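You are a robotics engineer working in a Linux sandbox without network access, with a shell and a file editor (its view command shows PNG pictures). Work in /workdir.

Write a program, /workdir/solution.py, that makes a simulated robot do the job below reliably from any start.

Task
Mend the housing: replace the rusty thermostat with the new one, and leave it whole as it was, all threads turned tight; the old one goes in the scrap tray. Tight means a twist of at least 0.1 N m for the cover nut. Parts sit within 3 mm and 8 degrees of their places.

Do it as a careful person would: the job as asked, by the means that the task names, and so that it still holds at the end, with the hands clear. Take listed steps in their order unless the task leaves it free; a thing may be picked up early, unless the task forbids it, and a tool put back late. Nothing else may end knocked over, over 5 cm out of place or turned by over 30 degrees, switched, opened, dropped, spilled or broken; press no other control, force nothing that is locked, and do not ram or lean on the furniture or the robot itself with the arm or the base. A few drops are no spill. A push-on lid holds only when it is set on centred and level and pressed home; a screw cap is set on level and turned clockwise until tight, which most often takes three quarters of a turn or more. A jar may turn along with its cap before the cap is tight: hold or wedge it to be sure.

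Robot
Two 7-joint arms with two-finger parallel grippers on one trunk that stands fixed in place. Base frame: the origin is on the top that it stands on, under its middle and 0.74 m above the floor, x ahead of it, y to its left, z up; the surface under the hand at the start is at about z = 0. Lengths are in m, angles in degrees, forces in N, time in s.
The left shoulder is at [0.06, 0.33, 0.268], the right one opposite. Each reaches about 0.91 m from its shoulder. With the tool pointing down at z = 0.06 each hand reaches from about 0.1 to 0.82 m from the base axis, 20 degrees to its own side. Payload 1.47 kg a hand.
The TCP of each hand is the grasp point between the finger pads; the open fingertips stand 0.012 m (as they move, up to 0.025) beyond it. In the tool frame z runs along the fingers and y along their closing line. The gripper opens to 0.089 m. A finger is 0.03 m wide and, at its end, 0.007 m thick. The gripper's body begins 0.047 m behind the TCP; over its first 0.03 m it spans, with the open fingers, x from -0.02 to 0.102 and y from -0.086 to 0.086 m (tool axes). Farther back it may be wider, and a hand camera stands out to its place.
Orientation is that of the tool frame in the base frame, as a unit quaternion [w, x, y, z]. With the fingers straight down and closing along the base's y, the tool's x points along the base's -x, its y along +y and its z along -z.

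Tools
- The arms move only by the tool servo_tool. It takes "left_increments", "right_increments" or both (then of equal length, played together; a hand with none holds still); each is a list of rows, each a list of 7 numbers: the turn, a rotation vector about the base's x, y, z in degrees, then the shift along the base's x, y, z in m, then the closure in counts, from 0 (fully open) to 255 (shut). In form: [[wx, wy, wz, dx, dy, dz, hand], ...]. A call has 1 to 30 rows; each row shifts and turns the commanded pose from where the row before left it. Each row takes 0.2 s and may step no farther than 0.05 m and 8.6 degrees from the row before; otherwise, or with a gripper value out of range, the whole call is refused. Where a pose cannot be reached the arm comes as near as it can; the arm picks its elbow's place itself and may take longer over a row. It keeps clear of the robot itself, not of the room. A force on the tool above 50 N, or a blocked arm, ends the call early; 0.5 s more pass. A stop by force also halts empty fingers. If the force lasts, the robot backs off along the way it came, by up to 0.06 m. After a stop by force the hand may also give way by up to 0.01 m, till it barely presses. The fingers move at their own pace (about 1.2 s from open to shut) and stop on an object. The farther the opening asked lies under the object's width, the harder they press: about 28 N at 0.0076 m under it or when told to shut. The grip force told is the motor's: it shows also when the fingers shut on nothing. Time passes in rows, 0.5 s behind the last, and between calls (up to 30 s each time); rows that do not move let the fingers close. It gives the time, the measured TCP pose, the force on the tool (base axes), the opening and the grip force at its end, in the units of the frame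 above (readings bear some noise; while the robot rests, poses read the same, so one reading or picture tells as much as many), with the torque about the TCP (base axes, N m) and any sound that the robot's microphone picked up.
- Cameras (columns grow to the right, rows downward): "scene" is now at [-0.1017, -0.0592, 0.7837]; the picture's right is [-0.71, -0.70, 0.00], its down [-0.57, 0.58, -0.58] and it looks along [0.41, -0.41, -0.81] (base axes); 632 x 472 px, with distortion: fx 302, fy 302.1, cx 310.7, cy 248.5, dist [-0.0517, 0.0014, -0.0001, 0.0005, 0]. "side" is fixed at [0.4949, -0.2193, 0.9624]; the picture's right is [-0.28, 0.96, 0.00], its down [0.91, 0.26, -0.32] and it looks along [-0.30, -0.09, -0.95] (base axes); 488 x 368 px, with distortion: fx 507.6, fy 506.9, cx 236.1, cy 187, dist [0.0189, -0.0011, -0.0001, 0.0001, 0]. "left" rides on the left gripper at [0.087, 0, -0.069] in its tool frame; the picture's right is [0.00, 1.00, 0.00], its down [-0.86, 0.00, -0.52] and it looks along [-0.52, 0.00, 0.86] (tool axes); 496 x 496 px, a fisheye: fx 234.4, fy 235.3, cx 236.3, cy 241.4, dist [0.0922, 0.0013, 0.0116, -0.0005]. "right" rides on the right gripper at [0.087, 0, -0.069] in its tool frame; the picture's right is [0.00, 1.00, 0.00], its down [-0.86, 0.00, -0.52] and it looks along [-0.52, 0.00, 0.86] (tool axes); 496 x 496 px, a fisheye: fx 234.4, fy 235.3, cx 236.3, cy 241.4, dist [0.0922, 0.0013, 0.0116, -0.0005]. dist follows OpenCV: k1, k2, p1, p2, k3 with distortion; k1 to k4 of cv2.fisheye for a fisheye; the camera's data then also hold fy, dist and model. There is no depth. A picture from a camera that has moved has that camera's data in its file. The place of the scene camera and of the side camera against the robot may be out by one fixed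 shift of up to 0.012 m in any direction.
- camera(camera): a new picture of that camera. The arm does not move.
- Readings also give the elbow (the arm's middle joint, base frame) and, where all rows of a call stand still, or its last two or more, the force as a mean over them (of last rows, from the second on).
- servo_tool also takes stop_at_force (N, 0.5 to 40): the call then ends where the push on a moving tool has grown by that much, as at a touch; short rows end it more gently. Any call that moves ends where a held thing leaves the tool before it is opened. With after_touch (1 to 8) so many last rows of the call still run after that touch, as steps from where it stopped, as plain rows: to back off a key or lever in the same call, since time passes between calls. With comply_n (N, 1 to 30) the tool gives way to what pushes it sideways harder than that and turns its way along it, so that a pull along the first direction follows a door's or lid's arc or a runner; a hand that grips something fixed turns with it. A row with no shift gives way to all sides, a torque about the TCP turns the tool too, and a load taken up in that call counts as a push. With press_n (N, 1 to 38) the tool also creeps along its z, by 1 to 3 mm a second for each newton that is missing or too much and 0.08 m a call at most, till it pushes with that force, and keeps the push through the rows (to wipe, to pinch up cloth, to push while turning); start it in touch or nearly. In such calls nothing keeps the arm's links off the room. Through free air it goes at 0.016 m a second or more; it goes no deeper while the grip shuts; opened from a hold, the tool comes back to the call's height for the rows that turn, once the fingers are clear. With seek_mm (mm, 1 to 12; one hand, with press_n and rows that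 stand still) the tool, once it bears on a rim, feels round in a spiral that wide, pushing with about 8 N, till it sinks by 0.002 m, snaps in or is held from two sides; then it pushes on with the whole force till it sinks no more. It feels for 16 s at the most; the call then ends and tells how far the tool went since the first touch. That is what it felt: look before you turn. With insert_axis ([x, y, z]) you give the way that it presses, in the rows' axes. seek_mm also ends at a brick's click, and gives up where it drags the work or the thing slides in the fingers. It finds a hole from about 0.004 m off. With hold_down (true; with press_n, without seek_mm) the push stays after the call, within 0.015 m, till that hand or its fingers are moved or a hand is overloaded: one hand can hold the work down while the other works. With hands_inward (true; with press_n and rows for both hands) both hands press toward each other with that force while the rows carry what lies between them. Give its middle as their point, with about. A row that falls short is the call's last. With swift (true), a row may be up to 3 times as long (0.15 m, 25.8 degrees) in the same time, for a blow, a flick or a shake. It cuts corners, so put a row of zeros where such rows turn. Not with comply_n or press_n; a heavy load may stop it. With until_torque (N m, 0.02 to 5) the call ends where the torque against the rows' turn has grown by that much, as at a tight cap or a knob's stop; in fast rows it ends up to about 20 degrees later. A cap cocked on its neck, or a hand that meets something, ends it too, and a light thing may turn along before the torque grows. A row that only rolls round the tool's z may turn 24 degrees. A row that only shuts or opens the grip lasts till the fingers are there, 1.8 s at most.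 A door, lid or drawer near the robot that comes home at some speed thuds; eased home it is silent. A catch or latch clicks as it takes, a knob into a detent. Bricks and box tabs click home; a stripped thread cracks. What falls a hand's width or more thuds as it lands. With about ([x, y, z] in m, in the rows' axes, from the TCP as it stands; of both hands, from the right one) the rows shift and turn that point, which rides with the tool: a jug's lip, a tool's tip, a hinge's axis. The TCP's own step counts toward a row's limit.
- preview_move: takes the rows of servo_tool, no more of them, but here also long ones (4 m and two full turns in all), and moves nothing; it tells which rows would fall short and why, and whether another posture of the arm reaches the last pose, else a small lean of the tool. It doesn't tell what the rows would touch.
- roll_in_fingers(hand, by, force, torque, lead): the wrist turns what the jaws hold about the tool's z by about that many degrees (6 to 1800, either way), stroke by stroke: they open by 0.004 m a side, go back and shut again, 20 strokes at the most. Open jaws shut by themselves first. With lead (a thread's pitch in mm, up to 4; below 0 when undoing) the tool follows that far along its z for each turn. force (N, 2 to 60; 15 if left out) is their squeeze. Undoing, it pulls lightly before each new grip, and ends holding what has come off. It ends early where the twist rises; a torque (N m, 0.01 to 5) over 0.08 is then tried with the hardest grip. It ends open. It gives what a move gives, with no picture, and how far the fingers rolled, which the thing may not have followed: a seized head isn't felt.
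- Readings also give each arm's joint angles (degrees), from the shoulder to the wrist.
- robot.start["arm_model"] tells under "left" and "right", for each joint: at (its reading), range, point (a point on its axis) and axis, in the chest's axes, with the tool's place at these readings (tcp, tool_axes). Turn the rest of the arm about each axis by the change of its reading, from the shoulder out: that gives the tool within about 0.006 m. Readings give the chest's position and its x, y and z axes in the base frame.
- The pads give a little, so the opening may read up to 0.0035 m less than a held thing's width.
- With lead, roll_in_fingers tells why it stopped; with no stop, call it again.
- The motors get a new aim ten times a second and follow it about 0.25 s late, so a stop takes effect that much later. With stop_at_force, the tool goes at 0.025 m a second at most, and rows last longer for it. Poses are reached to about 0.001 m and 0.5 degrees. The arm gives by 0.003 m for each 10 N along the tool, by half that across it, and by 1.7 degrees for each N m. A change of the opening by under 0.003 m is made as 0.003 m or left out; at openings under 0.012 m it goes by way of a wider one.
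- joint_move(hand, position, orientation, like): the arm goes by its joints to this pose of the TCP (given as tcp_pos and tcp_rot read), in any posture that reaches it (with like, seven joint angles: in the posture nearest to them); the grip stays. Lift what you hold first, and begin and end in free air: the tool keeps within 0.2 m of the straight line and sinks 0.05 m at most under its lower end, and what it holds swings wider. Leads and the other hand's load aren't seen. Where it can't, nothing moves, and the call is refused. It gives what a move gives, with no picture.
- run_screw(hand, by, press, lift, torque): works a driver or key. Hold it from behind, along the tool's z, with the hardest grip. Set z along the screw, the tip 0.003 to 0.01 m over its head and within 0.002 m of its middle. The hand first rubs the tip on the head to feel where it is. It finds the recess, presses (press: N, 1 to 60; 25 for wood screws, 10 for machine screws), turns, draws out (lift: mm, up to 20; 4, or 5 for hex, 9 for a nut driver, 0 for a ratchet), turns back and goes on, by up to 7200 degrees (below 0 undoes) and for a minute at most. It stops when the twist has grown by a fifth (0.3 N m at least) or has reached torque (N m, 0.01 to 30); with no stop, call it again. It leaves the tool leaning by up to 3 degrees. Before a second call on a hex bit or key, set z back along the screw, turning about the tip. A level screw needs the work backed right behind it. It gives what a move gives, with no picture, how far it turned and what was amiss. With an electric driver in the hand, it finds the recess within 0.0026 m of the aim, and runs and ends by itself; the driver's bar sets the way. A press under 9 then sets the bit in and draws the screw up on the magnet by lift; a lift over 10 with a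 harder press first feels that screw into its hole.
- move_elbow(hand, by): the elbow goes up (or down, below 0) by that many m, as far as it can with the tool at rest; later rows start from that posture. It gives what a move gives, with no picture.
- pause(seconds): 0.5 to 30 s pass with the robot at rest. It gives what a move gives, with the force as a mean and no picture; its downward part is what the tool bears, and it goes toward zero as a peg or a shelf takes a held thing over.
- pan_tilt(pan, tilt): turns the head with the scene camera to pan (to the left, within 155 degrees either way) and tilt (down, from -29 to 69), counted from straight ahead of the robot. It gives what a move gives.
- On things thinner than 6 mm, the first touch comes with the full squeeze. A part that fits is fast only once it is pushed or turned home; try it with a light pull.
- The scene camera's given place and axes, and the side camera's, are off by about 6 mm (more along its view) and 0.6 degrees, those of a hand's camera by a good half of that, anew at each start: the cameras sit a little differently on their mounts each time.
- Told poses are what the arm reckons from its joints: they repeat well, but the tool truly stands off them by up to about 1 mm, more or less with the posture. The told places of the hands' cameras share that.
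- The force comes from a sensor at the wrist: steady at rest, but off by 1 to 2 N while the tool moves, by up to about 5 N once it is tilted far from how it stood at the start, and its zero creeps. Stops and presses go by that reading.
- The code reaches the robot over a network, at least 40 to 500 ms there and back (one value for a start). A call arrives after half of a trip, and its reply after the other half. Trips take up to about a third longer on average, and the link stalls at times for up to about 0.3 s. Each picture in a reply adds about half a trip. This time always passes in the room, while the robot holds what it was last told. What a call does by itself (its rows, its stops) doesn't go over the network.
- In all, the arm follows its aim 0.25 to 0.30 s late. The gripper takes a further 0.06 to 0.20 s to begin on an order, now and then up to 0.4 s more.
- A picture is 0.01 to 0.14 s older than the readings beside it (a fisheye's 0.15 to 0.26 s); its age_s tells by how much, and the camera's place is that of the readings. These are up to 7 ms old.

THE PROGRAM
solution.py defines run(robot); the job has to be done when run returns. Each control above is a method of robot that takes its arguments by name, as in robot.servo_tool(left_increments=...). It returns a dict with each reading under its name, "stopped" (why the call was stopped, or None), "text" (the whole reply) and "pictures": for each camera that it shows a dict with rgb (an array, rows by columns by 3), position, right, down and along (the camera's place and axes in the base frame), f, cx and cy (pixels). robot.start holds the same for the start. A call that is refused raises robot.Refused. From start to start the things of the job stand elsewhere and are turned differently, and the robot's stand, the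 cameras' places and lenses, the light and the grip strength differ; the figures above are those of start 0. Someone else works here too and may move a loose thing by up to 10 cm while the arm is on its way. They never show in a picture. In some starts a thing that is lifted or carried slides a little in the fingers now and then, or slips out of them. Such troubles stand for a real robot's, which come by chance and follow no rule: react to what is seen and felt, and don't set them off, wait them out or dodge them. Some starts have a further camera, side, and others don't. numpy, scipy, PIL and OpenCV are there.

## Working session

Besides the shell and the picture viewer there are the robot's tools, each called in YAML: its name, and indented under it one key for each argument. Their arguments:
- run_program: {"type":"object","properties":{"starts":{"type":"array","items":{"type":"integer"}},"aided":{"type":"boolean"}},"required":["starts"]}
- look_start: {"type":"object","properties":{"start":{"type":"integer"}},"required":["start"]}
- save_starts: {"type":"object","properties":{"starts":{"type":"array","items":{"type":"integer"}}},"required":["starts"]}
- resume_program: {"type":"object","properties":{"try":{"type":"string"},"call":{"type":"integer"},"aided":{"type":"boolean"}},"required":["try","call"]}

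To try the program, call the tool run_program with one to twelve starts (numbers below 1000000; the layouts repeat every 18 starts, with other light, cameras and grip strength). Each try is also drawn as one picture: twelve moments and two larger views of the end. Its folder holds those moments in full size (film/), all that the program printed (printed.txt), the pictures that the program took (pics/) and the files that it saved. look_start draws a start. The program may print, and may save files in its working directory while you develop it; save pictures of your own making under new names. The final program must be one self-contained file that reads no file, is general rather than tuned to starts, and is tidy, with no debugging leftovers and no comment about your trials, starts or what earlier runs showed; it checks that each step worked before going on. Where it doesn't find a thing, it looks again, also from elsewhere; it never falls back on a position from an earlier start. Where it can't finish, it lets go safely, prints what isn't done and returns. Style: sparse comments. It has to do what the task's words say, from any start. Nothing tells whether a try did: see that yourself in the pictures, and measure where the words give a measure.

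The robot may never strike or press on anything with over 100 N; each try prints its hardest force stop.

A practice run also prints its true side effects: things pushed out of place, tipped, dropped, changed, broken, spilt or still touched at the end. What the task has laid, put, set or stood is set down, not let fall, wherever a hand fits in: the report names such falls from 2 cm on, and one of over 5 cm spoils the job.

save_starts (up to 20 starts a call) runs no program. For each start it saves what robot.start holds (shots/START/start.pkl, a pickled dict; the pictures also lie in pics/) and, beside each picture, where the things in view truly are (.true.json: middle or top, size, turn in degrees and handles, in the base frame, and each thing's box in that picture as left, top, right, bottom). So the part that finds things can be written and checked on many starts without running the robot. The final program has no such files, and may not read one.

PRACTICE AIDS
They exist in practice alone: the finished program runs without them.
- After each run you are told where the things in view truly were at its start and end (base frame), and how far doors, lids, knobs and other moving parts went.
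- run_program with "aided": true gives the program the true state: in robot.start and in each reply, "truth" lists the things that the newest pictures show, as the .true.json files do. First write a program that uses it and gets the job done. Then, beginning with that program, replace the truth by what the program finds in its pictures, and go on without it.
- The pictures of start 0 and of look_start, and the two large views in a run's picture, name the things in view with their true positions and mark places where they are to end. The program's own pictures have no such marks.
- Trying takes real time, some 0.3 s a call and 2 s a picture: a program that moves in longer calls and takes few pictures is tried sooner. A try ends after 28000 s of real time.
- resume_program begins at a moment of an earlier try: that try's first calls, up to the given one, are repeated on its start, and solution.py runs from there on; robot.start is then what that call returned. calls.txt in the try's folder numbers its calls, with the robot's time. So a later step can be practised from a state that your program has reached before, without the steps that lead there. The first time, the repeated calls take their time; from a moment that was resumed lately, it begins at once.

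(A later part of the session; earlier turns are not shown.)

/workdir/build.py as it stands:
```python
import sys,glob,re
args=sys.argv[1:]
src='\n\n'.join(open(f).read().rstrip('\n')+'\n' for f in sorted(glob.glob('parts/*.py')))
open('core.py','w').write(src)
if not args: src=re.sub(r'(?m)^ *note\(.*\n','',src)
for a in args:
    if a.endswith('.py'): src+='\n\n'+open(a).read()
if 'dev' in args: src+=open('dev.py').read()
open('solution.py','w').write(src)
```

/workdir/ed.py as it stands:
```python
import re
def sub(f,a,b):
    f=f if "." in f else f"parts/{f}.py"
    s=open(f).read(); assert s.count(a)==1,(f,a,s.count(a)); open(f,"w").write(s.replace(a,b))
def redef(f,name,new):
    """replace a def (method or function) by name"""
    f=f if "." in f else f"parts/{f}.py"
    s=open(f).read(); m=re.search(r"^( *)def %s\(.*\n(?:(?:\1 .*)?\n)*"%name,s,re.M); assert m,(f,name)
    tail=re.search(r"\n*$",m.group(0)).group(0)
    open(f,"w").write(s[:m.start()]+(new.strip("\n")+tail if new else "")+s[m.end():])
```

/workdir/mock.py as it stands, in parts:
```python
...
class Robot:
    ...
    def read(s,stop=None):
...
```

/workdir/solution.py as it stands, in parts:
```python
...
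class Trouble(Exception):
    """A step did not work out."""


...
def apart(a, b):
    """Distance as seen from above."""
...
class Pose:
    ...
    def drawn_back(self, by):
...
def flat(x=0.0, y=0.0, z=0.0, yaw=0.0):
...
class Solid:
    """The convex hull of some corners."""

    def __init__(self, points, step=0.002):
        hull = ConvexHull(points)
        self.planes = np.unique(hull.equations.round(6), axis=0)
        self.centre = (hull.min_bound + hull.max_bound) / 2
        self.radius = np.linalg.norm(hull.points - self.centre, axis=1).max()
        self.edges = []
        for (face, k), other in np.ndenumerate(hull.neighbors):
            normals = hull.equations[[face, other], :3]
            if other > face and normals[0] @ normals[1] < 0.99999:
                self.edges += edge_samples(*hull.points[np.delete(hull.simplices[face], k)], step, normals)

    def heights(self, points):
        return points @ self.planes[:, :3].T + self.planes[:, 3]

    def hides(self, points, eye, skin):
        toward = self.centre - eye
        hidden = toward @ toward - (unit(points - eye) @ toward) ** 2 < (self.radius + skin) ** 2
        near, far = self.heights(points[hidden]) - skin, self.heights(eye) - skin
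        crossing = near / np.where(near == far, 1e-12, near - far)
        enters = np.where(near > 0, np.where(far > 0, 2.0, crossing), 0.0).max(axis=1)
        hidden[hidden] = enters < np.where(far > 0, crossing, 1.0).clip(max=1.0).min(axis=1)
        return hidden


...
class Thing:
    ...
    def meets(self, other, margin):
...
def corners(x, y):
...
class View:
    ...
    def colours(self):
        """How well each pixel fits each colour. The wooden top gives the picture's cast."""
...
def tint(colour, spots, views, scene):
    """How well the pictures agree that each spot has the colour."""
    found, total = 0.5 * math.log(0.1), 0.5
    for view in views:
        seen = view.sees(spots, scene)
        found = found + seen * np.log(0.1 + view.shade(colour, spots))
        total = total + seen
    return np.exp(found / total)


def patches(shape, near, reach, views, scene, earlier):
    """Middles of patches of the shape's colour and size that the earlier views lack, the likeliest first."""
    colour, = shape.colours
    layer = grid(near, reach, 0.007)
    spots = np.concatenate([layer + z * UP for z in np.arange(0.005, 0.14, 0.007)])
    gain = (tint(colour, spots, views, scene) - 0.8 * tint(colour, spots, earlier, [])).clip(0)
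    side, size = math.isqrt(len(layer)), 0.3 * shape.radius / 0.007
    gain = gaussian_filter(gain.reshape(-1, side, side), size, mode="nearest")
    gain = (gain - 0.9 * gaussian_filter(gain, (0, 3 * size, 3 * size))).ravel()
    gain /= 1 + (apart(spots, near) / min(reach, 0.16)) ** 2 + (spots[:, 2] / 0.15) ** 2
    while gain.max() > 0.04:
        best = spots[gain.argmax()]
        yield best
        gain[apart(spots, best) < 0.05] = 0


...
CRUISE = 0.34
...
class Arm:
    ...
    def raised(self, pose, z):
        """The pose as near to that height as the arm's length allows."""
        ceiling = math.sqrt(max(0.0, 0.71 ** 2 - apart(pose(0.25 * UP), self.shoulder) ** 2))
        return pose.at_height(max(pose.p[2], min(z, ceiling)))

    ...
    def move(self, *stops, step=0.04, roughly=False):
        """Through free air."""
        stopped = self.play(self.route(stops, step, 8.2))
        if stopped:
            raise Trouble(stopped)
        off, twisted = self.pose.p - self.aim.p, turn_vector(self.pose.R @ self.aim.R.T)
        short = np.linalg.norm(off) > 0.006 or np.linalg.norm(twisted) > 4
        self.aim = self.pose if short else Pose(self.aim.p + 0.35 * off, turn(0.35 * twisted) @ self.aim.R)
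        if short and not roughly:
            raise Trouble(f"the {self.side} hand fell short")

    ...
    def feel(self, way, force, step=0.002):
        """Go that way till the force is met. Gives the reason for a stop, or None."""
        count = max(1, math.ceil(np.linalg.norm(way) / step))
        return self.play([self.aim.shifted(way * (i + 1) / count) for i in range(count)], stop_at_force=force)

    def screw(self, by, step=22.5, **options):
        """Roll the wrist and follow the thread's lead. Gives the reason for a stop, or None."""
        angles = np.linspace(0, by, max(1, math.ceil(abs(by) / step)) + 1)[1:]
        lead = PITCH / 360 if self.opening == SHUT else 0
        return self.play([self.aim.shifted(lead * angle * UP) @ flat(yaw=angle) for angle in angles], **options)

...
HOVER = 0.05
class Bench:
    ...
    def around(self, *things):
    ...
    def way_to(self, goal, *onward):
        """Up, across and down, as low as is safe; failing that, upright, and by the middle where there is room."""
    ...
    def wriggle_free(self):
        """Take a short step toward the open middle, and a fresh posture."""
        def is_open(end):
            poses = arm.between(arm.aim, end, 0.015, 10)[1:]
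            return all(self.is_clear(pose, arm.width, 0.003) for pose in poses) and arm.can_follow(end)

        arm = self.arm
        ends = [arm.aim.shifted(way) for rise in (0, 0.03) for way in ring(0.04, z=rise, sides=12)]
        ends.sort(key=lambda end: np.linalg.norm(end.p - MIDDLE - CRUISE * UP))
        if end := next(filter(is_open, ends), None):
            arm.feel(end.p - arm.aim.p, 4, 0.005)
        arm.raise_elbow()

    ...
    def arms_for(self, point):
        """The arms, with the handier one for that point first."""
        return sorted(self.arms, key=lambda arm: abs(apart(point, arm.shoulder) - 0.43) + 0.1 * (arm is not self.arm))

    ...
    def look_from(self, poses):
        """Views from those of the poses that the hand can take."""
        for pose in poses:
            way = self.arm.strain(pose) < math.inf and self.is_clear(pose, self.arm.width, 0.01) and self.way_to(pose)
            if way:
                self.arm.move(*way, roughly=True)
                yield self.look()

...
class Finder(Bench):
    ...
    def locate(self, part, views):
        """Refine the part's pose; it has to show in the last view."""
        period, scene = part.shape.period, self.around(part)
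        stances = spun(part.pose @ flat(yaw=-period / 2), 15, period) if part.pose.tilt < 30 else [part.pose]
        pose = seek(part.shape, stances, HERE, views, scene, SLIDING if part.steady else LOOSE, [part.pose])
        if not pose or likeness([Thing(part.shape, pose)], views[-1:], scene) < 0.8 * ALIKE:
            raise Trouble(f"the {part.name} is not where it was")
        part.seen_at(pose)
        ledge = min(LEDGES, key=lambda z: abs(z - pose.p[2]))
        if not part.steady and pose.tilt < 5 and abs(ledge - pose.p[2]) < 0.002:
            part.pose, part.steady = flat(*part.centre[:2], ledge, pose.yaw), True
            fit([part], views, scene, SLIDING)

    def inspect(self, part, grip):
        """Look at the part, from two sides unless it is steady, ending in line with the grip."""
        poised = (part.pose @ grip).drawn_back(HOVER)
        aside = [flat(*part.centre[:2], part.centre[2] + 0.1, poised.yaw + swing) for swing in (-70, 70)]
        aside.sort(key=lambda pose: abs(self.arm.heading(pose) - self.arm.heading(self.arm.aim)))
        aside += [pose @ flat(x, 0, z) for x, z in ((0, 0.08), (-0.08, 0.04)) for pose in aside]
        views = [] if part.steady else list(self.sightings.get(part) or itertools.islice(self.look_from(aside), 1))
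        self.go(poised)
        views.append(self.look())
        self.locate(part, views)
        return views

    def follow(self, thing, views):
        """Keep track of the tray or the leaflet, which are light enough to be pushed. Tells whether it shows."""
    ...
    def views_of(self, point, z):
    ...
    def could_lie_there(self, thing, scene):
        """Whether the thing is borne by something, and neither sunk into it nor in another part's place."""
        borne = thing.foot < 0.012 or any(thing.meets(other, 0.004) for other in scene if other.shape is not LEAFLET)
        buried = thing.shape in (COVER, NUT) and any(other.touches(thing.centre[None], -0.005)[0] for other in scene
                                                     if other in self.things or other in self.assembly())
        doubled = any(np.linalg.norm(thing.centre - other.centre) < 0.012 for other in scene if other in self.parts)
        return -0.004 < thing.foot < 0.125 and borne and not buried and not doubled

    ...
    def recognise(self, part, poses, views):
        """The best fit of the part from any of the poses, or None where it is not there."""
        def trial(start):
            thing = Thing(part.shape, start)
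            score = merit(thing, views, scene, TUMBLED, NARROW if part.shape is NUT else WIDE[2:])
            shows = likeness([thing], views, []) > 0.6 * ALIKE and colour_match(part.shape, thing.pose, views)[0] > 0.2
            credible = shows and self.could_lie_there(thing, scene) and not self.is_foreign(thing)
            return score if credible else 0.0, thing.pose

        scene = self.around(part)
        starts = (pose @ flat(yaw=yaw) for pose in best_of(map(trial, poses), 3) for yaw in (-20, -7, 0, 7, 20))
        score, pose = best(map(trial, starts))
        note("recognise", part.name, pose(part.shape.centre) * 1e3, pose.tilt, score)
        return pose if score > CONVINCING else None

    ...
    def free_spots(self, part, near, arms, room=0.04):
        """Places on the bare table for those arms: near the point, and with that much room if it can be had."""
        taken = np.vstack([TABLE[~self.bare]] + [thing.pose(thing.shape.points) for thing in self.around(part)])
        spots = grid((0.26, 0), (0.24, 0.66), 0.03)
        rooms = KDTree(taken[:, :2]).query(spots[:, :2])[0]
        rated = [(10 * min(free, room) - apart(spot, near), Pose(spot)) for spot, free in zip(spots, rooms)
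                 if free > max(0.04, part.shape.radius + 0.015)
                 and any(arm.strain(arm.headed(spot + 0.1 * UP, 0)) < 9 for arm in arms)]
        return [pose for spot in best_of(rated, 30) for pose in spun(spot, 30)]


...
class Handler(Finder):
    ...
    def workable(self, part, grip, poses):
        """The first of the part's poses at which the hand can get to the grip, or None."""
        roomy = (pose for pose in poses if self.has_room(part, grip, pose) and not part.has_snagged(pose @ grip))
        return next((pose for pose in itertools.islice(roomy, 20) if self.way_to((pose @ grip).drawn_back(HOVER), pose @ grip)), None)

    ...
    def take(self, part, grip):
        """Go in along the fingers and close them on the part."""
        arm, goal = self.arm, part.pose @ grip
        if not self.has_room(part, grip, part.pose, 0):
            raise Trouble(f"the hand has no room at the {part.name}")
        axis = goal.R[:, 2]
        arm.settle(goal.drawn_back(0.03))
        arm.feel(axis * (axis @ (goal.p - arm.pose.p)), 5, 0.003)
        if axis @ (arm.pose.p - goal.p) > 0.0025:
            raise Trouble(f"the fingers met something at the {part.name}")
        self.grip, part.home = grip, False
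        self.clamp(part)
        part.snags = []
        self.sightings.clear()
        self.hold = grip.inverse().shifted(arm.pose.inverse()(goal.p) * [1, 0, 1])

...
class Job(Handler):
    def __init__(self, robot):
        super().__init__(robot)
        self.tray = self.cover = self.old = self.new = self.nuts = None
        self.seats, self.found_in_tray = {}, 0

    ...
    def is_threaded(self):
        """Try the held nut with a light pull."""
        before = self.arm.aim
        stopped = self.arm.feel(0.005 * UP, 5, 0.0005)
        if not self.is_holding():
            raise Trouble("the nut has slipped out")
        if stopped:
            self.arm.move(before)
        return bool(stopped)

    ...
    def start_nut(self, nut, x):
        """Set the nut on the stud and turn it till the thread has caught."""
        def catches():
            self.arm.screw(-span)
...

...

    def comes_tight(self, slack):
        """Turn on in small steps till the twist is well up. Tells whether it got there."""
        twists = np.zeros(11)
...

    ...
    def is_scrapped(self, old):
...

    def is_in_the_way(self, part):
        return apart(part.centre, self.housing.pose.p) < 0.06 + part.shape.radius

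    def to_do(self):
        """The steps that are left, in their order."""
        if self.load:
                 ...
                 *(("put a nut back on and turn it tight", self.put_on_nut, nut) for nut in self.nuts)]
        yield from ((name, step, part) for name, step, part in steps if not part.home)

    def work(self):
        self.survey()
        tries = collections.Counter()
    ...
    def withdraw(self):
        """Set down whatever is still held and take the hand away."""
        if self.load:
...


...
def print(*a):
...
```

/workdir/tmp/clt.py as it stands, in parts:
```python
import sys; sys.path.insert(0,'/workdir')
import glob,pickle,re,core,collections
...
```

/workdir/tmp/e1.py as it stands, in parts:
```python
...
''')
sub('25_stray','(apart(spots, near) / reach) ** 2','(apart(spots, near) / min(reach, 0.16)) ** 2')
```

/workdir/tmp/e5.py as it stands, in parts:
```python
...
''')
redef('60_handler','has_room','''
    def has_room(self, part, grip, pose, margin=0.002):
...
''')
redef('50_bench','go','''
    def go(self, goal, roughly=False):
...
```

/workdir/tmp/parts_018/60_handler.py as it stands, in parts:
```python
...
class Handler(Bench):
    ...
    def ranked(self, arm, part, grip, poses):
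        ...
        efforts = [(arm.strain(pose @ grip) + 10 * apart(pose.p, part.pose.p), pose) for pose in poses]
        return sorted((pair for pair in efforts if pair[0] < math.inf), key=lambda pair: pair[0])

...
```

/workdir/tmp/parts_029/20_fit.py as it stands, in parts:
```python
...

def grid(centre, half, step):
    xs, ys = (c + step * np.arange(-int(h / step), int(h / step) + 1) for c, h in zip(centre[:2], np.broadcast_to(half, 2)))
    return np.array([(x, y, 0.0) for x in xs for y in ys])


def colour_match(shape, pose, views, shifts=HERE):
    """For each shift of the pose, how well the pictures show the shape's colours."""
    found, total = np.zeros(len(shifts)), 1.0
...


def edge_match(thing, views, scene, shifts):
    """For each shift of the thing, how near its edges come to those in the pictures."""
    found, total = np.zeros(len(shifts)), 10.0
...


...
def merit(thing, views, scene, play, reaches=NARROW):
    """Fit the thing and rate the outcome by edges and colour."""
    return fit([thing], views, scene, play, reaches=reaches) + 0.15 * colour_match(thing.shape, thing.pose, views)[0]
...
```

```bash
cd /workdir && cat > tmp/e6.py <<'EOF'
import sys; sys.path.insert(0,'/workdir')
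from ed import *
sub('70_job','''    def is_in_the_way(self, part):''','''    def check_tray(self, old):
        old.home = False
        views = self.views_of(old.centre, 0.18)
        self.follow(self.tray, views)
        self.locate(old, views)
        old.home = self.tray_checked = self.is_scrapped(old)

    def is_in_the_way(self, part):''')
sub('70_job','self.seats, self.found_in_tray = {}, 0','self.seats, self.found_in_tray, self.tray_checked = {}, 0, False')
sub('70_job','''in steps if not part.home)
''','''in steps if not part.home)
        if not self.tray_checked:
            yield "check the scrap tray", self.check_tray, self.old
''')
EOF
python3 tmp/e6.py; python3 build.py; awk 'length>120{print FILENAME":"FNR": "$0}' solution.py; python3 -m pyflakes solution.py; grep -c '"""' solution.py; grep -n '#' solution.py; wc -l solution.py; python3 - <<'EOF'
import ast,re
s=open('solution.py').read(); t=ast.parse(s)
names=set()
for n in ast.walk(t):
    if isinstance(n,(ast.FunctionDef,ast.ClassDef)): names.add(n.name)
    elif isinstance(n,ast.Name) and isinstance(n.ctx,ast.Store): names.add(n.id)
    elif isinstance(n,ast.Attribute) and isinstance(n.ctx,ast.Store): names.add(n.attr)
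print([n for n in names if len(re.findall(r'\b%s\b'%n,s))<2])
for f in ast.walk(t):
    if isinstance(f,ast.FunctionDef):
        st={n.id for n in ast.walk(f) if isinstance(n,ast.Name) and isinstance(n.ctx,ast.Store)}|{a.arg for a in f.args.args}
        ld={n.id for n in ast.walk(f) if isinstance(n,ast.Name) and isinstance(n.ctx,ast.Load)}
        if st-ld-{'_','self'}: print(f.name,st-ld-{'_','self'})
EOF
```

```text
solution.py:449:     xs, ys = (c + step * np.arange(-int(h / step), int(h / step) + 1) for c, h in zip(centre[:2], np.broadcast_to(half, 2)))
solution.py:818:         return all(mover.foot > margin / 4 and not any(mover.meets(thing, margin) for thing in self.around(part, self.load))
solution.py:1074:         return next((pose for pose in itertools.islice(roomy, 20) if self.way_to((pose @ grip).drawn_back(HOVER), pose @ grip)), None)
solution.py:1257: LOOKOUTS = [[(0.28, 0.34, -90), (0.28, 0.06, 0)], [(0.4, 0.15, -170), (0.28, 0.3, 90)], [(0.2, 0.1, -90), (0.4, 0.5, -90)]]
solution.py:1315:                 for view in self.look_from(flat(x, y * arm.outward, CRUISE, yaw * arm.outward) for x, y, yaw in lookouts):
87
563:# Hand poses are kept upright: z runs up the wrist, y is the closing line, the camera sits at -x.
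1061:TILT_COSTS = {0: 0, 20: 20, 35: 35, 65: 165, 100: 200, 140: 300}  # parts right themselves from 35 degrees
1550 solution.py
['__matmul__', '__call__']
python3.13: No module named pyflakes
```

```bash
cd /workdir && cat > tmp/e7.py <<'EOF'
import sys,glob,re; sys.path.insert(0,'/workdir')
from ed import *
redef('20_fit','grid','''
def grid(centre, half, step):
    counts = (np.broadcast_to(half, 2) / step).astype(int)
    xs, ys = (middle + step * np.arange(-count, count + 1) for middle, count in zip(centre, counts))
    return np.array([(x, y, 0.0) for x in xs for y in ys])
''')
sub('50_bench','''        return all(mover.foot > margin / 4 and not any(mover.meets(thing, margin) for thing in self.around(part, self.load))
                   for mover in movers)''','''        scene = self.around(part, self.load)
        return all(mover.foot > margin / 4 and not any(mover.meets(thing, margin) for thing in scene)
                   for mover in movers)''')
sub('60_handler','''        return next((pose for pose in itertools.islice(roomy, 20) if self.way_to((pose @ grip).drawn_back(HOVER), pose @ grip)), None)''',
'''        for pose in itertools.islice(roomy, 20):
            if self.way_to((pose @ grip).drawn_back(HOVER), pose @ grip):
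                return pose
        return None''')
sub('70_job','''LOOKOUTS = [[(0.28, 0.34, -90), (0.28, 0.06, 0)], [(0.4, 0.15, -170), (0.28, 0.3, 90)], [(0.2, 0.1, -90), (0.4, 0.5, -90)]]
TIGHT = 0.2''','''LOOKOUTS = [[(0.28, 0.34, -90), (0.28, 0.06, 0)],
            [(0.4, 0.15, -170), (0.28, 0.3, 90)],
            [(0.2, 0.1, -90), (0.4, 0.5, -90)]]
TIGHT = 0.2  # N m''')
sub('70_job','''                for view in self.look_from(flat(x, y * arm.outward, CRUISE, yaw * arm.outward) for x, y, yaw in lookouts):
''','''                poses = [flat(x, y * arm.outward, CRUISE, yaw * arm.outward) for x, y, yaw in lookouts]
                for view in self.look_from(poses):
''')
sub('25_stray','''        best = spots[gain.argmax()]
        yield best
        gain[apart(spots, best) < 0.05] = 0''','''        middle = spots[gain.argmax()]
        yield middle
        gain[apart(spots, middle) < 0.05] = 0''')
sub('60_handler','  # parts right themselves from 35 degrees','')
drop=['A step did not work out.','The convex hull of some corners.','Through free air.','The arms, with the handier one for that point first.',
'Views from those of the poses that the hand can take.','Go in along the fingers and close them on the part.','Try the held nut with a light pull.',
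'Fit the thing and rate the outcome by edges and colour.','How well the pictures agree that each spot has the colour.',
'Take a short step toward the open middle, and a fresh posture.','Set down whatever is still held and take the hand away.',
'The steps that are left, in their order.','Set the nut on the stud and turn it till the thread has caught.',
"The pose as near to that height as the arm's length allows.","The first of the part's poses at which the hand can get to the grip, or None.",
'The best fit of the part from any of the poses, or None where it is not there.','Go that way till the force is met. Gives the reason for a stop, or None.',
"Roll the wrist and follow the thread's lead. Gives the reason for a stop, or None.",'Turn on in small steps till the twist is well up. Tells whether it got there.',
'Look at the part, from two sides unless it is steady, ending in line with the grip.',"Whether the thing is borne by something, and neither sunk into it nor in another part's place.",
"For each shift of the pose, how well the pictures show the shape's colours.",'For each shift of the thing, how near its edges come to those in the pictures.',
'Places on the bare table for those arms: near the point, and with that much room if it can be had.',"Refine the part's pose; it has to show in the last view."]
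for d in drop:
    hit=0
    for f in glob.glob('parts/*.py'):
        s=open(f).read()
        if '"""'+d+'"""' in s:
            hit+=1
            if d.startswith('A step'): continue
            open(f,'w').write(re.sub(r' *"""'+re.escape(d)+r'"""\n\n?','',s))
    assert hit==1,d
for f in glob.glob('parts/*.py'):
    s=open(f).read(); s2=re.sub(r'\btrials\b','rated',s); s2=re.sub(r'\btrial\b','rate',s2)
    if f.endswith('20_fit.py'):
        s2=s2.replace('rated = [(pivot','tweaks = [(pivot').replace('for motion, mount in rated','for motion, mount in tweaks')
        s2=s2.replace('lambda rate: rate[0]','lambda pair: pair[0]').replace('lambda rate: -rate[0]','lambda pair: -pair[0]').replace('[pose for _, pose in sorted(rated','[choice for _, choice in sorted(rated')
    open(f,'w').write(s2)
EOF
python3 tmp/e7.py; python3 build.py; awk 'length>120{print FILENAME":"FNR": "$0}' solution.py; grep -n "rated\|rate\b" solution.py | cut -c1-130; python3 build.py dev;  N=3 ./mk.sh "1" "63 drop4:1"
```

```text
113:        for (face, k), other in np.ndenumerate(hull.neighbors):
471:def best(rated):
472:    return max(rated, key=lambda pair: pair[0])
475:def best_of(rated, count):
476:    return [choice for _, choice in sorted(rated, key=lambda pair: -pair[0])[:count]]
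486:        i, rated = promise.argmax(), []
490:            rated.append((match.max(), pose.shifted(shifts[match.argmax()])))
491:        found += sorted(rated, key=lambda pair: -pair[0])[:2]
578:        self.mount, self.calibrated = Pose(), False
877:        if self.housing and not arm.calibrated:
878:            self.calibrate()
904:    def calibrate(self):
912:        self.arm.calibrated = True
984:        def rate(start):
992:        starts = (pose @ flat(yaw=yaw) for pose in best_of(map(rate, poses), 3) for yaw in (-20, -7, 0, 7, 20))
993:        score, pose = best(map(rate, starts))
1038:        rated = [(10 * min(free, room) - apart(spot, near), Pose(spot)) for spot, free in zip(spots, rooms)
1041:        return [pose for spot in best_of(rated, 30) for pose in spun(spot, 30)]
1261:        def rate(pose, arm):
1267:        rated = [rate(pose, arm) for arm in views for pose in guesses(HOUSING, stances, spots, views[arm], [])]
1268:        pose = best([(ALIKE, None), *rated])[1]
1270:            alike, _, mount = rate(pose, arm)
--- 1
The thermostat is replaced and the housing is closed tight.
MOCK 1 [] OK t 783
REAL 32 CPU 32 MB 339
--- 63 drop4:1
Trying to put the rusty thermostat in the scrap tray: the held thing left the tool
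The thermostat is replaced and the housing is closed tight.
MOCK 63 ['drop4:1'] OK t 877
>> rescue rusty thermostat 65.816 346 0 0 0 0.053 31 35
REAL 73 CPU 72 MB 448
```

```bash
cd /workdir && cp -r parts tmp/parts_030 && python3 build.py dev
```

```text
(no output)
```

run_program:
  starts: [216,217,218,219,220,221,222,225,228,230,231,232]
  aided: false

```text
start 216: the program ran to its end; ended at 949 s after 593 calls; force stops 0; side effects: none; picture: runs/030_start216/film.png
truly, at the start (base frame, m): new thermostat middle [0.278, -0.062, 0.024], turned 173.0 degrees; outlet cover middle [0.26, -0.32, 0.093], turned -90.0 degrees; cover nut middle [0.26, -0.272, 0.099], turned -90.0 degrees; cover nut middle [0.26, -0.368, 0.099], turned -90.0 degrees; stat scrap top [0.188, -0.544, 0.004], turned -98.0 degrees; scrap tray middle [0.188, -0.544, 0.018], turned -98.0 degrees; thermostat housing leaflet middle [0.512, -0.252, 0.133], turned -76.0 degrees; flange nut middle [0.257, 0.101, 0.007], turned -90.0 degrees; red banded camshaft middle [0.383, 0.22, 0.033], turned -90.0 degrees; flange nut middle [0.257, 0.147, 0.007], turned -90.0 degrees; flange nut middle [0.207, 0.101, 0.007], turned -90.0 degrees; blue banded camshaft middle [0.319, 0.22, 0.033], turned -90.0 degrees; flange nut middle [0.207, 0.147, 0.007], turned -90.0 degrees
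truly, at the end (base frame, m): new thermostat middle [0.261, -0.32, 0.057], turned 90.0 degrees; outlet cover middle [0.261, -0.319, 0.093], turned -90.0 degrees; cover nut middle [0.26, -0.272, 0.099], turned 80.0 degrees; cover nut middle [0.26, -0.368, 0.099], turned 145.0 degrees; rusty thermostat middle [0.187, -0.545, 0.028], turned -158.0 degrees; stat scrap top [0.188, -0.544, 0.004], turned -98.0 degrees; scrap tray middle [0.188, -0.544, 0.018], turned -98.0 degrees
The thermostat is replaced and the housing is closed tight.

start 217: the program ran to its end; ended at 1282 s after 686 calls; force stops 0; side effects: none; picture: runs/030_start217/film.png
truly, at the start (base frame, m): new thermostat middle [0.329, 0.091, 0.025], turned 167.0 degrees; outlet cover middle [0.26, -0.02, 0.093], turned -90.0 degrees; cover nut middle [0.26, 0.028, 0.099], turned -90.0 degrees; cover nut middle [0.26, -0.068, 0.099], turned -90.0 degrees; rusty thermostat middle [0.26, -0.02, 0.057], turned -90.0 degrees; stat scrap top [0.209, -0.229, 0.004], turned -92.0 degrees; thermostat housing leaflet middle [0.497, 0.053, 0.133], turned -84.0 degrees; scrap tray middle [0.209, -0.229, 0.018], turned -92.0 degrees
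truly, at the end (base frame, m): new thermostat middle [0.261, -0.02, 0.057], turned 90.0 degrees; outlet cover middle [0.26, -0.02, 0.093], turned -90.0 degrees; cover nut middle [0.26, 0.028, 0.099], turned 81.0 degrees; cover nut middle [0.26, -0.068, 0.099], turned 83.0 degrees; rusty thermostat middle [0.209, -0.23, 0.028], turned -61.0 degrees; stat scrap top [0.209, -0.229, 0.004], turned -92.0 degrees; blue banded camshaft middle [0.319, 0.52, 0.033], turned -90.0 degrees; red banded camshaft middle [0.383, 0.52, 0.033], turned -90.0 degrees; bearing bridge middle [0.257, 0.563, 0.009], turned 0.0 degrees; bearing bridge middle [0.207, 0.563, 0.009], turned 0.0 degrees; flange nut middle [0.257, 0.401, 0.007], turned -90.0 degrees; flange nut middle [0.207, 0.401, 0.007], turned -90.0 degrees
Trying to put the rusty thermostat in the scrap tray: the rusty thermostat did not come up
Trying to put the cover back on: the cover is not where it was
The thermostat is replaced and the housing is closed tight.

start 218: the program ran to its end; ended at 920 s after 605 calls; force stops 0; side effects: none; picture: runs/030_start218/film.png
truly, at the start (base frame, m): new thermostat middle [0.304, 0.069, 0.032], turned 137.0 degrees; outlet cover middle [0.26, -0.02, 0.093], turned -90.0 degrees; cover nut middle [0.26, 0.028, 0.099], turned -90.0 degrees; cover nut middle [0.26, -0.068, 0.099], turned -90.0 degrees; rusty thermostat middle [0.26, -0.02, 0.057], turned -90.0 degrees; stat scrap top [0.193, -0.219, 0.004], turned -63.0 degrees; thermostat housing leaflet middle [0.52, -0.107, 0.133], turned -70.0 degrees; scrap tray middle [0.193, -0.219, 0.018], turned -63.0 degrees; flange nut middle [0.257, 0.401, 0.007], turned -90.0 degrees
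truly, at the end (base frame, m): new thermostat middle [0.26, -0.02, 0.057], turned 91.0 degrees; outlet cover middle [0.26, -0.019, 0.093], turned -90.0 degrees; cover nut middle [0.26, 0.028, 0.099], turned 81.0 degrees; cover nut middle [0.26, -0.068, 0.099], turned 84.0 degrees; rusty thermostat middle [0.193, -0.218, 0.028], turned -63.0 degrees; stat scrap top [0.193, -0.219, 0.004], turned -63.0 degrees; blue banded camshaft middle [0.319, 0.52, 0.033], turned -90.0 degrees; red banded camshaft middle [0.383, 0.52, 0.033], turned -90.0 degrees; bearing bridge middle [0.257, 0.563, 0.009], turned 0.0 degrees; bearing bridge middle [0.207, 0.563, 0.009], turned 0.0 degrees; flange nut middle [0.257, 0.447, 0.007], turned -90.0 degrees; flange nut middle [0.207, 0.447, 0.007], turned -90.0 degrees; flange nut middle [0.257, 0.401, 0.007], turned -90.0 degrees; flange nut middle [0.207, 0.401, 0.007], turned -90.0 degrees
The thermostat is replaced and the housing is closed tight.

start 219: the program ran to its end; ended at 1878 s after 1093 calls; force stops 0; side effects: none; picture: runs/030_start219/film.png
truly, at the start (base frame, m): new thermostat middle [0.16, -0.114, 0.024], turned -55.0 degrees; outlet cover middle [0.26, -0.02, 0.093], turned -90.0 degrees; cover nut middle [0.26, 0.028, 0.099], turned -90.0 degrees; cover nut middle [0.26, -0.068, 0.099], turned -90.0 degrees; rusty thermostat middle [0.26, -0.02, 0.057], turned -90.0 degrees; stat scrap top [0.316, -0.254, 0.004], turned -83.0 degrees; thermostat housing leaflet middle [0.55, 0.035, 0.133], turned -79.0 degrees; scrap tray middle [0.316, -0.254, 0.018], turned -83.0 degrees
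truly, at the end (base frame, m): new thermostat middle [0.261, -0.02, 0.057], turned -90.0 degrees; outlet cover middle [0.261, -0.019, 0.093], turned -90.0 degrees; cover nut middle [0.26, 0.028, 0.099], turned 19.0 degrees; cover nut middle [0.26, -0.068, 0.099], turned -36.0 degrees; rusty thermostat middle [0.315, -0.254, 0.028], turned -82.0 degrees; stat scrap top [0.316, -0.254, 0.004], turned -83.0 degrees; blue banded camshaft middle [0.319, 0.52, 0.033], turned -90.0 degrees; red banded camshaft middle [0.383, 0.52, 0.033], turned -90.0 degrees; bearing bridge middle [0.257, 0.563, 0.009], turned 0.0 degrees; bearing bridge middle [0.207, 0.563, 0.009], turned 0.0 degrees; flange nut middle [0.257, 0.447, 0.007], turned -90.0 degrees; flange nut middle [0.207, 0.447, 0.007], turned -90.0 degrees; flange nut middle [0.257, 0.401, 0.007], turned -90.0 degrees; flange nut middle [0.207, 0.401, 0.007], turned -90.0 degrees
Trying to put the rusty thermostat in the scrap tray: the rusty thermostat did not come up
Trying to put the cover back on: the cover did not come up
Trying to put the cover back on: the cover did not come up
Trying to put a nut back on and turn it tight: the nut did not come up
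Trying to put a nut back on and turn it tight: no hand can take the nut there
The thermostat is replaced and the housing is closed tight.

start 220: the program ran to its end; ended at 915 s after 590 calls; force stops 0; side effects: none; picture: runs/030_start220/film.png
truly, at the start (base frame, m): new thermostat middle [0.356, -0.112, 0.024], turned 65.0 degrees; outlet cover middle [0.26, -0.02, 0.093], turned -90.0 degrees; cover nut middle [0.26, 0.028, 0.099], turned -90.0 degrees; cover nut middle [0.26, -0.068, 0.099], turned -90.0 degrees; rusty thermostat middle [0.26, -0.02, 0.057], turned -90.0 degrees; stat scrap top [0.131, -0.089, 0.004], turned -97.0 degrees; thermostat housing leaflet middle [0.563, 0.074, 0.133], turned -86.0 degrees; scrap tray middle [0.131, -0.089, 0.018], turned -97.0 degrees
truly, at the end (base frame, m): new thermostat middle [0.26, -0.019, 0.057], turned 90.0 degrees; outlet cover middle [0.26, -0.019, 0.093], turned -90.0 degrees; cover nut middle [0.26, 0.028, 0.099], turned 82.0 degrees; cover nut middle [0.26, -0.068, 0.099], turned 84.0 degrees; rusty thermostat middle [0.132, -0.088, 0.028], turned -37.0 degrees; stat scrap top [0.131, -0.089, 0.004], turned -97.0 degrees; blue banded camshaft middle [0.319, 0.52, 0.033], turned -90.0 degrees; red banded camshaft middle [0.383, 0.52, 0.033], turned -90.0 degrees; bearing bridge middle [0.257, 0.563, 0.009], turned 0.0 degrees; bearing bridge middle [0.207, 0.563, 0.009], turned 0.0 degrees; flange nut middle [0.257, 0.447, 0.007], turned -90.0 degrees; flange nut middle [0.207, 0.447, 0.007], turned -90.0 degrees; flange nut middle [0.257, 0.401, 0.007], turned -90.0 degrees; flange nut middle [0.207, 0.401, 0.007], turned -90.0 degrees
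The thermostat is replaced and the housing is closed tight.

start 221: the program ran to its end; ended at 1197 s after 762 calls; force stops 0; side effects: none; picture: runs/030_start221/film.png
truly, at the start (base frame, m): new thermostat middle [0.368, 0.217, 0.024], turned -55.0 degrees; outlet cover middle [0.26, -0.02, 0.093], turned -90.0 degrees; cover nut middle [0.26, 0.028, 0.099], turned -90.0 degrees; cover nut middle [0.26, -0.068, 0.099], turned -90.0 degrees; stat scrap top [0.221, -0.253, 0.004], turned -88.0 degrees; thermostat housing leaflet middle [0.552, -0.132, 0.133], turned -87.0 degrees; scrap tray middle [0.221, -0.253, 0.018], turned -88.0 degrees; flange nut middle [0.257, 0.401, 0.007], turned -90.0 degrees; flange nut middle [0.207, 0.401, 0.007], turned -90.0 degrees; flange nut middle [0.257, 0.447, 0.007], turned -90.0 degrees
truly, at the end (base frame, m): new thermostat middle [0.261, -0.02, 0.057], turned -89.0 degrees; outlet cover middle [0.26, -0.02, 0.093], turned -90.0 degrees; cover nut middle [0.26, 0.028, 0.099], turned 80.0 degrees; cover nut middle [0.26, -0.068, 0.099], turned -34.0 degrees; rusty thermostat middle [0.22, -0.248, 0.028], turned -58.0 degrees; stat scrap top [0.221, -0.253, 0.004], turned -88.0 degrees; blue banded camshaft middle [0.319, 0.52, 0.033], turned -90.0 degrees; red banded camshaft middle [0.383, 0.52, 0.033], turned -90.0 degrees; bearing bridge middle [0.257, 0.563, 0.009], turned 0.0 degrees; bearing bridge middle [0.207, 0.563, 0.009], turned 0.0 degrees; flange nut middle [0.257, 0.447, 0.007], turned -90.0 degrees; flange nut middle [0.207, 0.447, 0.007], turned -90.0 degrees; flange nut middle [0.257, 0.401, 0.007], turned -90.0 degrees
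Trying to take the cover off: stopped in row 4 (right hand): the held thing left the tool; the commanded pose is now the measured one
Trying to put a nut back on and turn it tight: the fingers did not get hold of the nut
The thermostat is replaced and the housing is closed tight.

start 222: the program ran to its end; ended at 957 s after 671 calls; force stops 0; side effects: none; picture: runs/030_start222/film.png
truly, at the start (base frame, m): new thermostat middle [0.187, 0.172, 0.025], turned 99.0 degrees; outlet cover middle [0.26, -0.02, 0.093], turned -90.0 degrees; cover nut middle [0.26, 0.028, 0.099], turned -90.0 degrees; cover nut middle [0.26, -0.068, 0.099], turned -90.0 degrees; rusty thermostat middle [0.26, -0.02, 0.057], turned -90.0 degrees; stat scrap top [0.128, -0.111, 0.004], turned -64.0 degrees; thermostat housing leaflet middle [0.495, -0.036, 0.133], turned -95.0 degrees; flange nut middle [0.257, 0.401, 0.007], turned -90.0 degrees; scrap tray middle [0.128, -0.111, 0.018], turned -64.0 degrees; flange nut middle [0.207, 0.401, 0.007], turned -90.0 degrees; flange nut middle [0.257, 0.447, 0.007], turned -90.0 degrees
truly, at the end (base frame, m): new thermostat middle [0.26, -0.02, 0.057], turned -90.0 degrees; outlet cover middle [0.26, -0.02, 0.093], turned -90.0 degrees; cover nut middle [0.26, 0.028, 0.099], turned 82.0 degrees; cover nut middle [0.26, -0.068, 0.099], turned 86.0 degrees; rusty thermostat middle [0.128, -0.112, 0.028], turned -34.0 degrees; stat scrap top [0.128, -0.111, 0.004], turned -64.0 degrees; blue banded camshaft middle [0.319, 0.52, 0.033], turned -90.0 degrees; red banded camshaft middle [0.383, 0.52, 0.033], turned -90.0 degrees; bearing bridge middle [0.257, 0.563, 0.009], turned 0.0 degrees; bearing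 bridge middle [0.207, 0.563, 0.009], turned 0.0 degrees; flange nut middle [0.257, 0.447, 0.007], turned -90.0 degrees; flange nut middle [0.207, 0.447, 0.007], turned -90.0 degrees; flange nut middle [0.257, 0.401, 0.007], turned -90.0 degrees; flange nut middle [0.207, 0.401, 0.007], turned -90.0 degrees
Trying to seat the new thermostat: the right hand finds no way
The thermostat is replaced and the housing is closed tight.

start 225: the program ran to its end; ended at 1057 s after 612 calls; force stops 0; side effects: none; picture: runs/030_start225/film.png
truly, at the start (base frame, m): new thermostat middle [0.14, 0.054, 0.025], turned 125.0 degrees; outlet cover middle [0.21, -0.07, 0.093], turned -90.0 degrees; cover nut middle [0.21, -0.022, 0.099], turned -90.0 degrees; cover nut middle [0.21, -0.118, 0.099], turned -90.0 degrees; stat scrap top [0.071, -0.155, 0.004], turned -92.0 degrees; thermostat housing leaflet middle [0.44, 0.035, 0.133], turned -83.0 degrees
truly, at the end (base frame, m): new thermostat middle [0.21, -0.069, 0.057], turned 91.0 degrees; outlet cover middle [0.21, -0.07, 0.093], turned -90.0 degrees; cover nut middle [0.21, -0.022, 0.099], turned 81.0 degrees; cover nut middle [0.21, -0.118, 0.099], turned 84.0 degrees; rusty thermostat middle [0.069, -0.156, 0.028], turned -31.0 degrees; stat scrap top [0.071, -0.155, 0.004], turned -92.0 degrees; blue banded camshaft middle [0.269, 0.47, 0.033], turned -90.0 degrees; red banded camshaft middle [0.333, 0.47, 0.033], turned -90.0 degrees; bearing bridge middle [0.207, 0.513, 0.009], turned 0.0 degrees; bearing bridge middle [0.157, 0.513, 0.009], turned 0.0 degrees; flange nut middle [0.207, 0.397, 0.007], turned -90.0 degrees; flange nut middle [0.157, 0.397, 0.007], turned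 -90.0 degrees; flange nut middle [0.207, 0.351, 0.007], turned -90.0 degrees
The thermostat is replaced and the housing is closed tight.

start 228: the program ran to its end; ended at 995 s after 602 calls; force stops 0; side effects: none; picture: runs/030_start228/film.png
truly, at the start (base frame, m): new thermostat middle [0.181, 0.153, 0.025], turned 17.0 degrees; outlet cover middle [0.26, -0.02, 0.093], turned -90.0 degrees; cover nut middle [0.26, 0.028, 0.099], turned -90.0 degrees; cover nut middle [0.26, -0.068, 0.099], turned -90.0 degrees; rusty thermostat middle [0.26, -0.02, 0.057], turned -90.0 degrees; stat scrap top [0.238, -0.226, 0.004], turned -105.0 degrees; thermostat housing leaflet middle [0.52, -0.08, 0.133], turned -72.0 degrees; scrap tray middle [0.238, -0.226, 0.018], turned -105.0 degrees
truly, at the end (base frame, m): new thermostat middle [0.26, -0.02, 0.057], turned 91.0 degrees; outlet cover middle [0.26, -0.02, 0.093], turned -90.0 degrees; cover nut middle [0.26, 0.028, 0.099], turned 79.0 degrees; cover nut middle [0.26, -0.068, 0.099], turned 85.0 degrees; rusty thermostat middle [0.238, -0.225, 0.028], turned -75.0 degrees; stat scrap top [0.238, -0.226, 0.004], turned -105.0 degrees; blue banded camshaft middle [0.319, 0.52, 0.033], turned -90.0 degrees; red banded camshaft middle [0.383, 0.52, 0.033], turned -90.0 degrees; bearing bridge middle [0.257, 0.563, 0.009], turned 0.0 degrees; bearing bridge middle [0.207, 0.563, 0.009], turned 0.0 degrees; flange nut middle [0.257, 0.447, 0.007], turned -90.0 degrees; flange nut middle [0.257, 0.401, 0.007], turned -90.0 degrees; flange nut middle [0.207, 0.401, 0.007], turned -90.0 degrees
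The thermostat is replaced and the housing is closed tight.

start 230: the program ran to its end; ended at 62 s after 150 calls; force stops 0; side effects: none; picture: runs/030_start230/film.png
truly, at the start (base frame, m): new thermostat middle [0.076, -0.174, 0.024], turned -43.0 degrees; outlet cover middle [0.21, -0.17, 0.093], turned -90.0 degrees; cover nut middle [0.21, -0.122, 0.099], turned -90.0 degrees; cover nut middle [0.21, -0.218, 0.099], turned -90.0 degrees; stat scrap top [0.207, -0.366, 0.004], turned -121.0 degrees; thermostat housing leaflet middle [0.521, -0.216, 0.133], turned -87.0 degrees; scrap tray middle [0.207, -0.366, 0.018], turned -121.0 degrees
truly, at the end (base frame, m): new thermostat middle [0.076, -0.174, 0.024], turned -43.0 degrees; outlet cover middle [0.21, -0.17, 0.093], turned -90.0 degrees; cover nut middle [0.21, -0.122, 0.099], turned -90.0 degrees; cover nut middle [0.21, -0.218, 0.099], turned -90.0 degrees; stat scrap top [0.207, -0.366, 0.004], turned -121.0 degrees; scrap tray middle [0.207, -0.366, 0.018], turned -121.0 degrees; thermostat housing leaflet middle [0.521, -0.216, 0.133], turned -87.0 degrees
Stopped: the right hand finds no way
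Stopped: the right hand finds no way
Not done: the whole job

start 231: the program ran to its end; ended at 973 s after 583 calls; force stops 0; side effects: none; picture: runs/030_start231/film.png
truly, at the start (base frame, m): new thermostat middle [0.093, -0.097, 0.024], turned -141.0 degrees; outlet cover middle [0.21, -0.07, 0.093], turned -90.0 degrees; cover nut middle [0.21, -0.022, 0.099], turned -90.0 degrees; cover nut middle [0.21, -0.118, 0.099], turned -90.0 degrees; rusty thermostat middle [0.21, -0.07, 0.057], turned -90.0 degrees; stat scrap top [0.236, -0.244, 0.004], turned -92.0 degrees; thermostat housing leaflet middle [0.487, -0.063, 0.133], turned -75.0 degrees; scrap tray middle [0.236, -0.244, 0.018], turned -92.0 degrees
truly, at the end (base frame, m): new thermostat middle [0.211, -0.07, 0.057], turned -91.0 degrees; outlet cover middle [0.21, -0.07, 0.093], turned -90.0 degrees; cover nut middle [0.21, -0.022, 0.099], turned 80.0 degrees; cover nut middle [0.21, -0.118, 0.099], turned -26.0 degrees; rusty thermostat middle [0.235, -0.243, 0.028], turned -153.0 degrees; stat scrap top [0.236, -0.244, 0.004], turned -92.0 degrees; blue banded camshaft middle [0.269, 0.47, 0.033], turned -90.0 degrees; red banded camshaft middle [0.333, 0.47, 0.033], turned -90.0 degrees; bearing bridge middle [0.207, 0.513, 0.009], turned 0.0 degrees; flange nut middle [0.207, 0.397, 0.007], turned -90.0 degrees; flange nut middle [0.207, 0.351, 0.007], turned -90.0 degrees
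The thermostat is replaced and the housing is closed tight.

start 232: the program ran to its end; ended at 1095 s after 680 calls; force stops 0; side effects: none; picture: runs/030_start232/film.png
truly, at the start (base frame, m): new thermostat middle [0.273, 0.091, 0.025], turned -96.0 degrees; outlet cover middle [0.26, -0.02, 0.093], turned -90.0 degrees; cover nut middle [0.26, 0.028, 0.099], turned -90.0 degrees; cover nut middle [0.26, -0.068, 0.099], turned -90.0 degrees; stat scrap top [0.134, -0.134, 0.004], turned -98.0 degrees; thermostat housing leaflet middle [0.47, 0.008, 0.133], turned -107.0 degrees; scrap tray middle [0.134, -0.134, 0.018], turned -98.0 degrees; flange nut middle [0.257, 0.401, 0.007], turned -90.0 degrees; flange nut middle [0.207, 0.401, 0.007], turned -90.0 degrees; flange nut middle [0.257, 0.447, 0.007], turned -90.0 degrees
truly, at the end (base frame, m): new thermostat middle [0.26, -0.019, 0.057], turned 91.0 degrees; outlet cover middle [0.26, -0.02, 0.093], turned -90.0 degrees; cover nut middle [0.26, 0.028, 0.099], turned 82.0 degrees; cover nut middle [0.26, -0.068, 0.099], turned 13.0 degrees; rusty thermostat middle [0.134, -0.134, 0.028], turned -37.0 degrees; stat scrap top [0.134, -0.134, 0.004], turned -98.0 degrees; blue banded camshaft middle [0.319, 0.52, 0.033], turned -90.0 degrees; red banded camshaft middle [0.383, 0.52, 0.033], turned -90.0 degrees; bearing bridge middle [0.257, 0.563, 0.009], turned 0.0 degrees; bearing bridge middle [0.207, 0.563, 0.009], turned 0.0 degrees; flange nut middle [0.257, 0.447, 0.007], turned -90.0 degrees; flange nut middle [0.207, 0.447, 0.007], turned -90.0 degrees; flange nut middle [0.257, 0.401, 0.007], turned -90.0 degrees; flange nut middle [0.207, 0.401, 0.007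], turned -90.0 degrees
Trying to put a nut back on and turn it tight: stopped in row 4 (right hand): the held thing left the tool; the commanded pose is now the measured one
The thermostat is replaced and the housing is closed tight.
```

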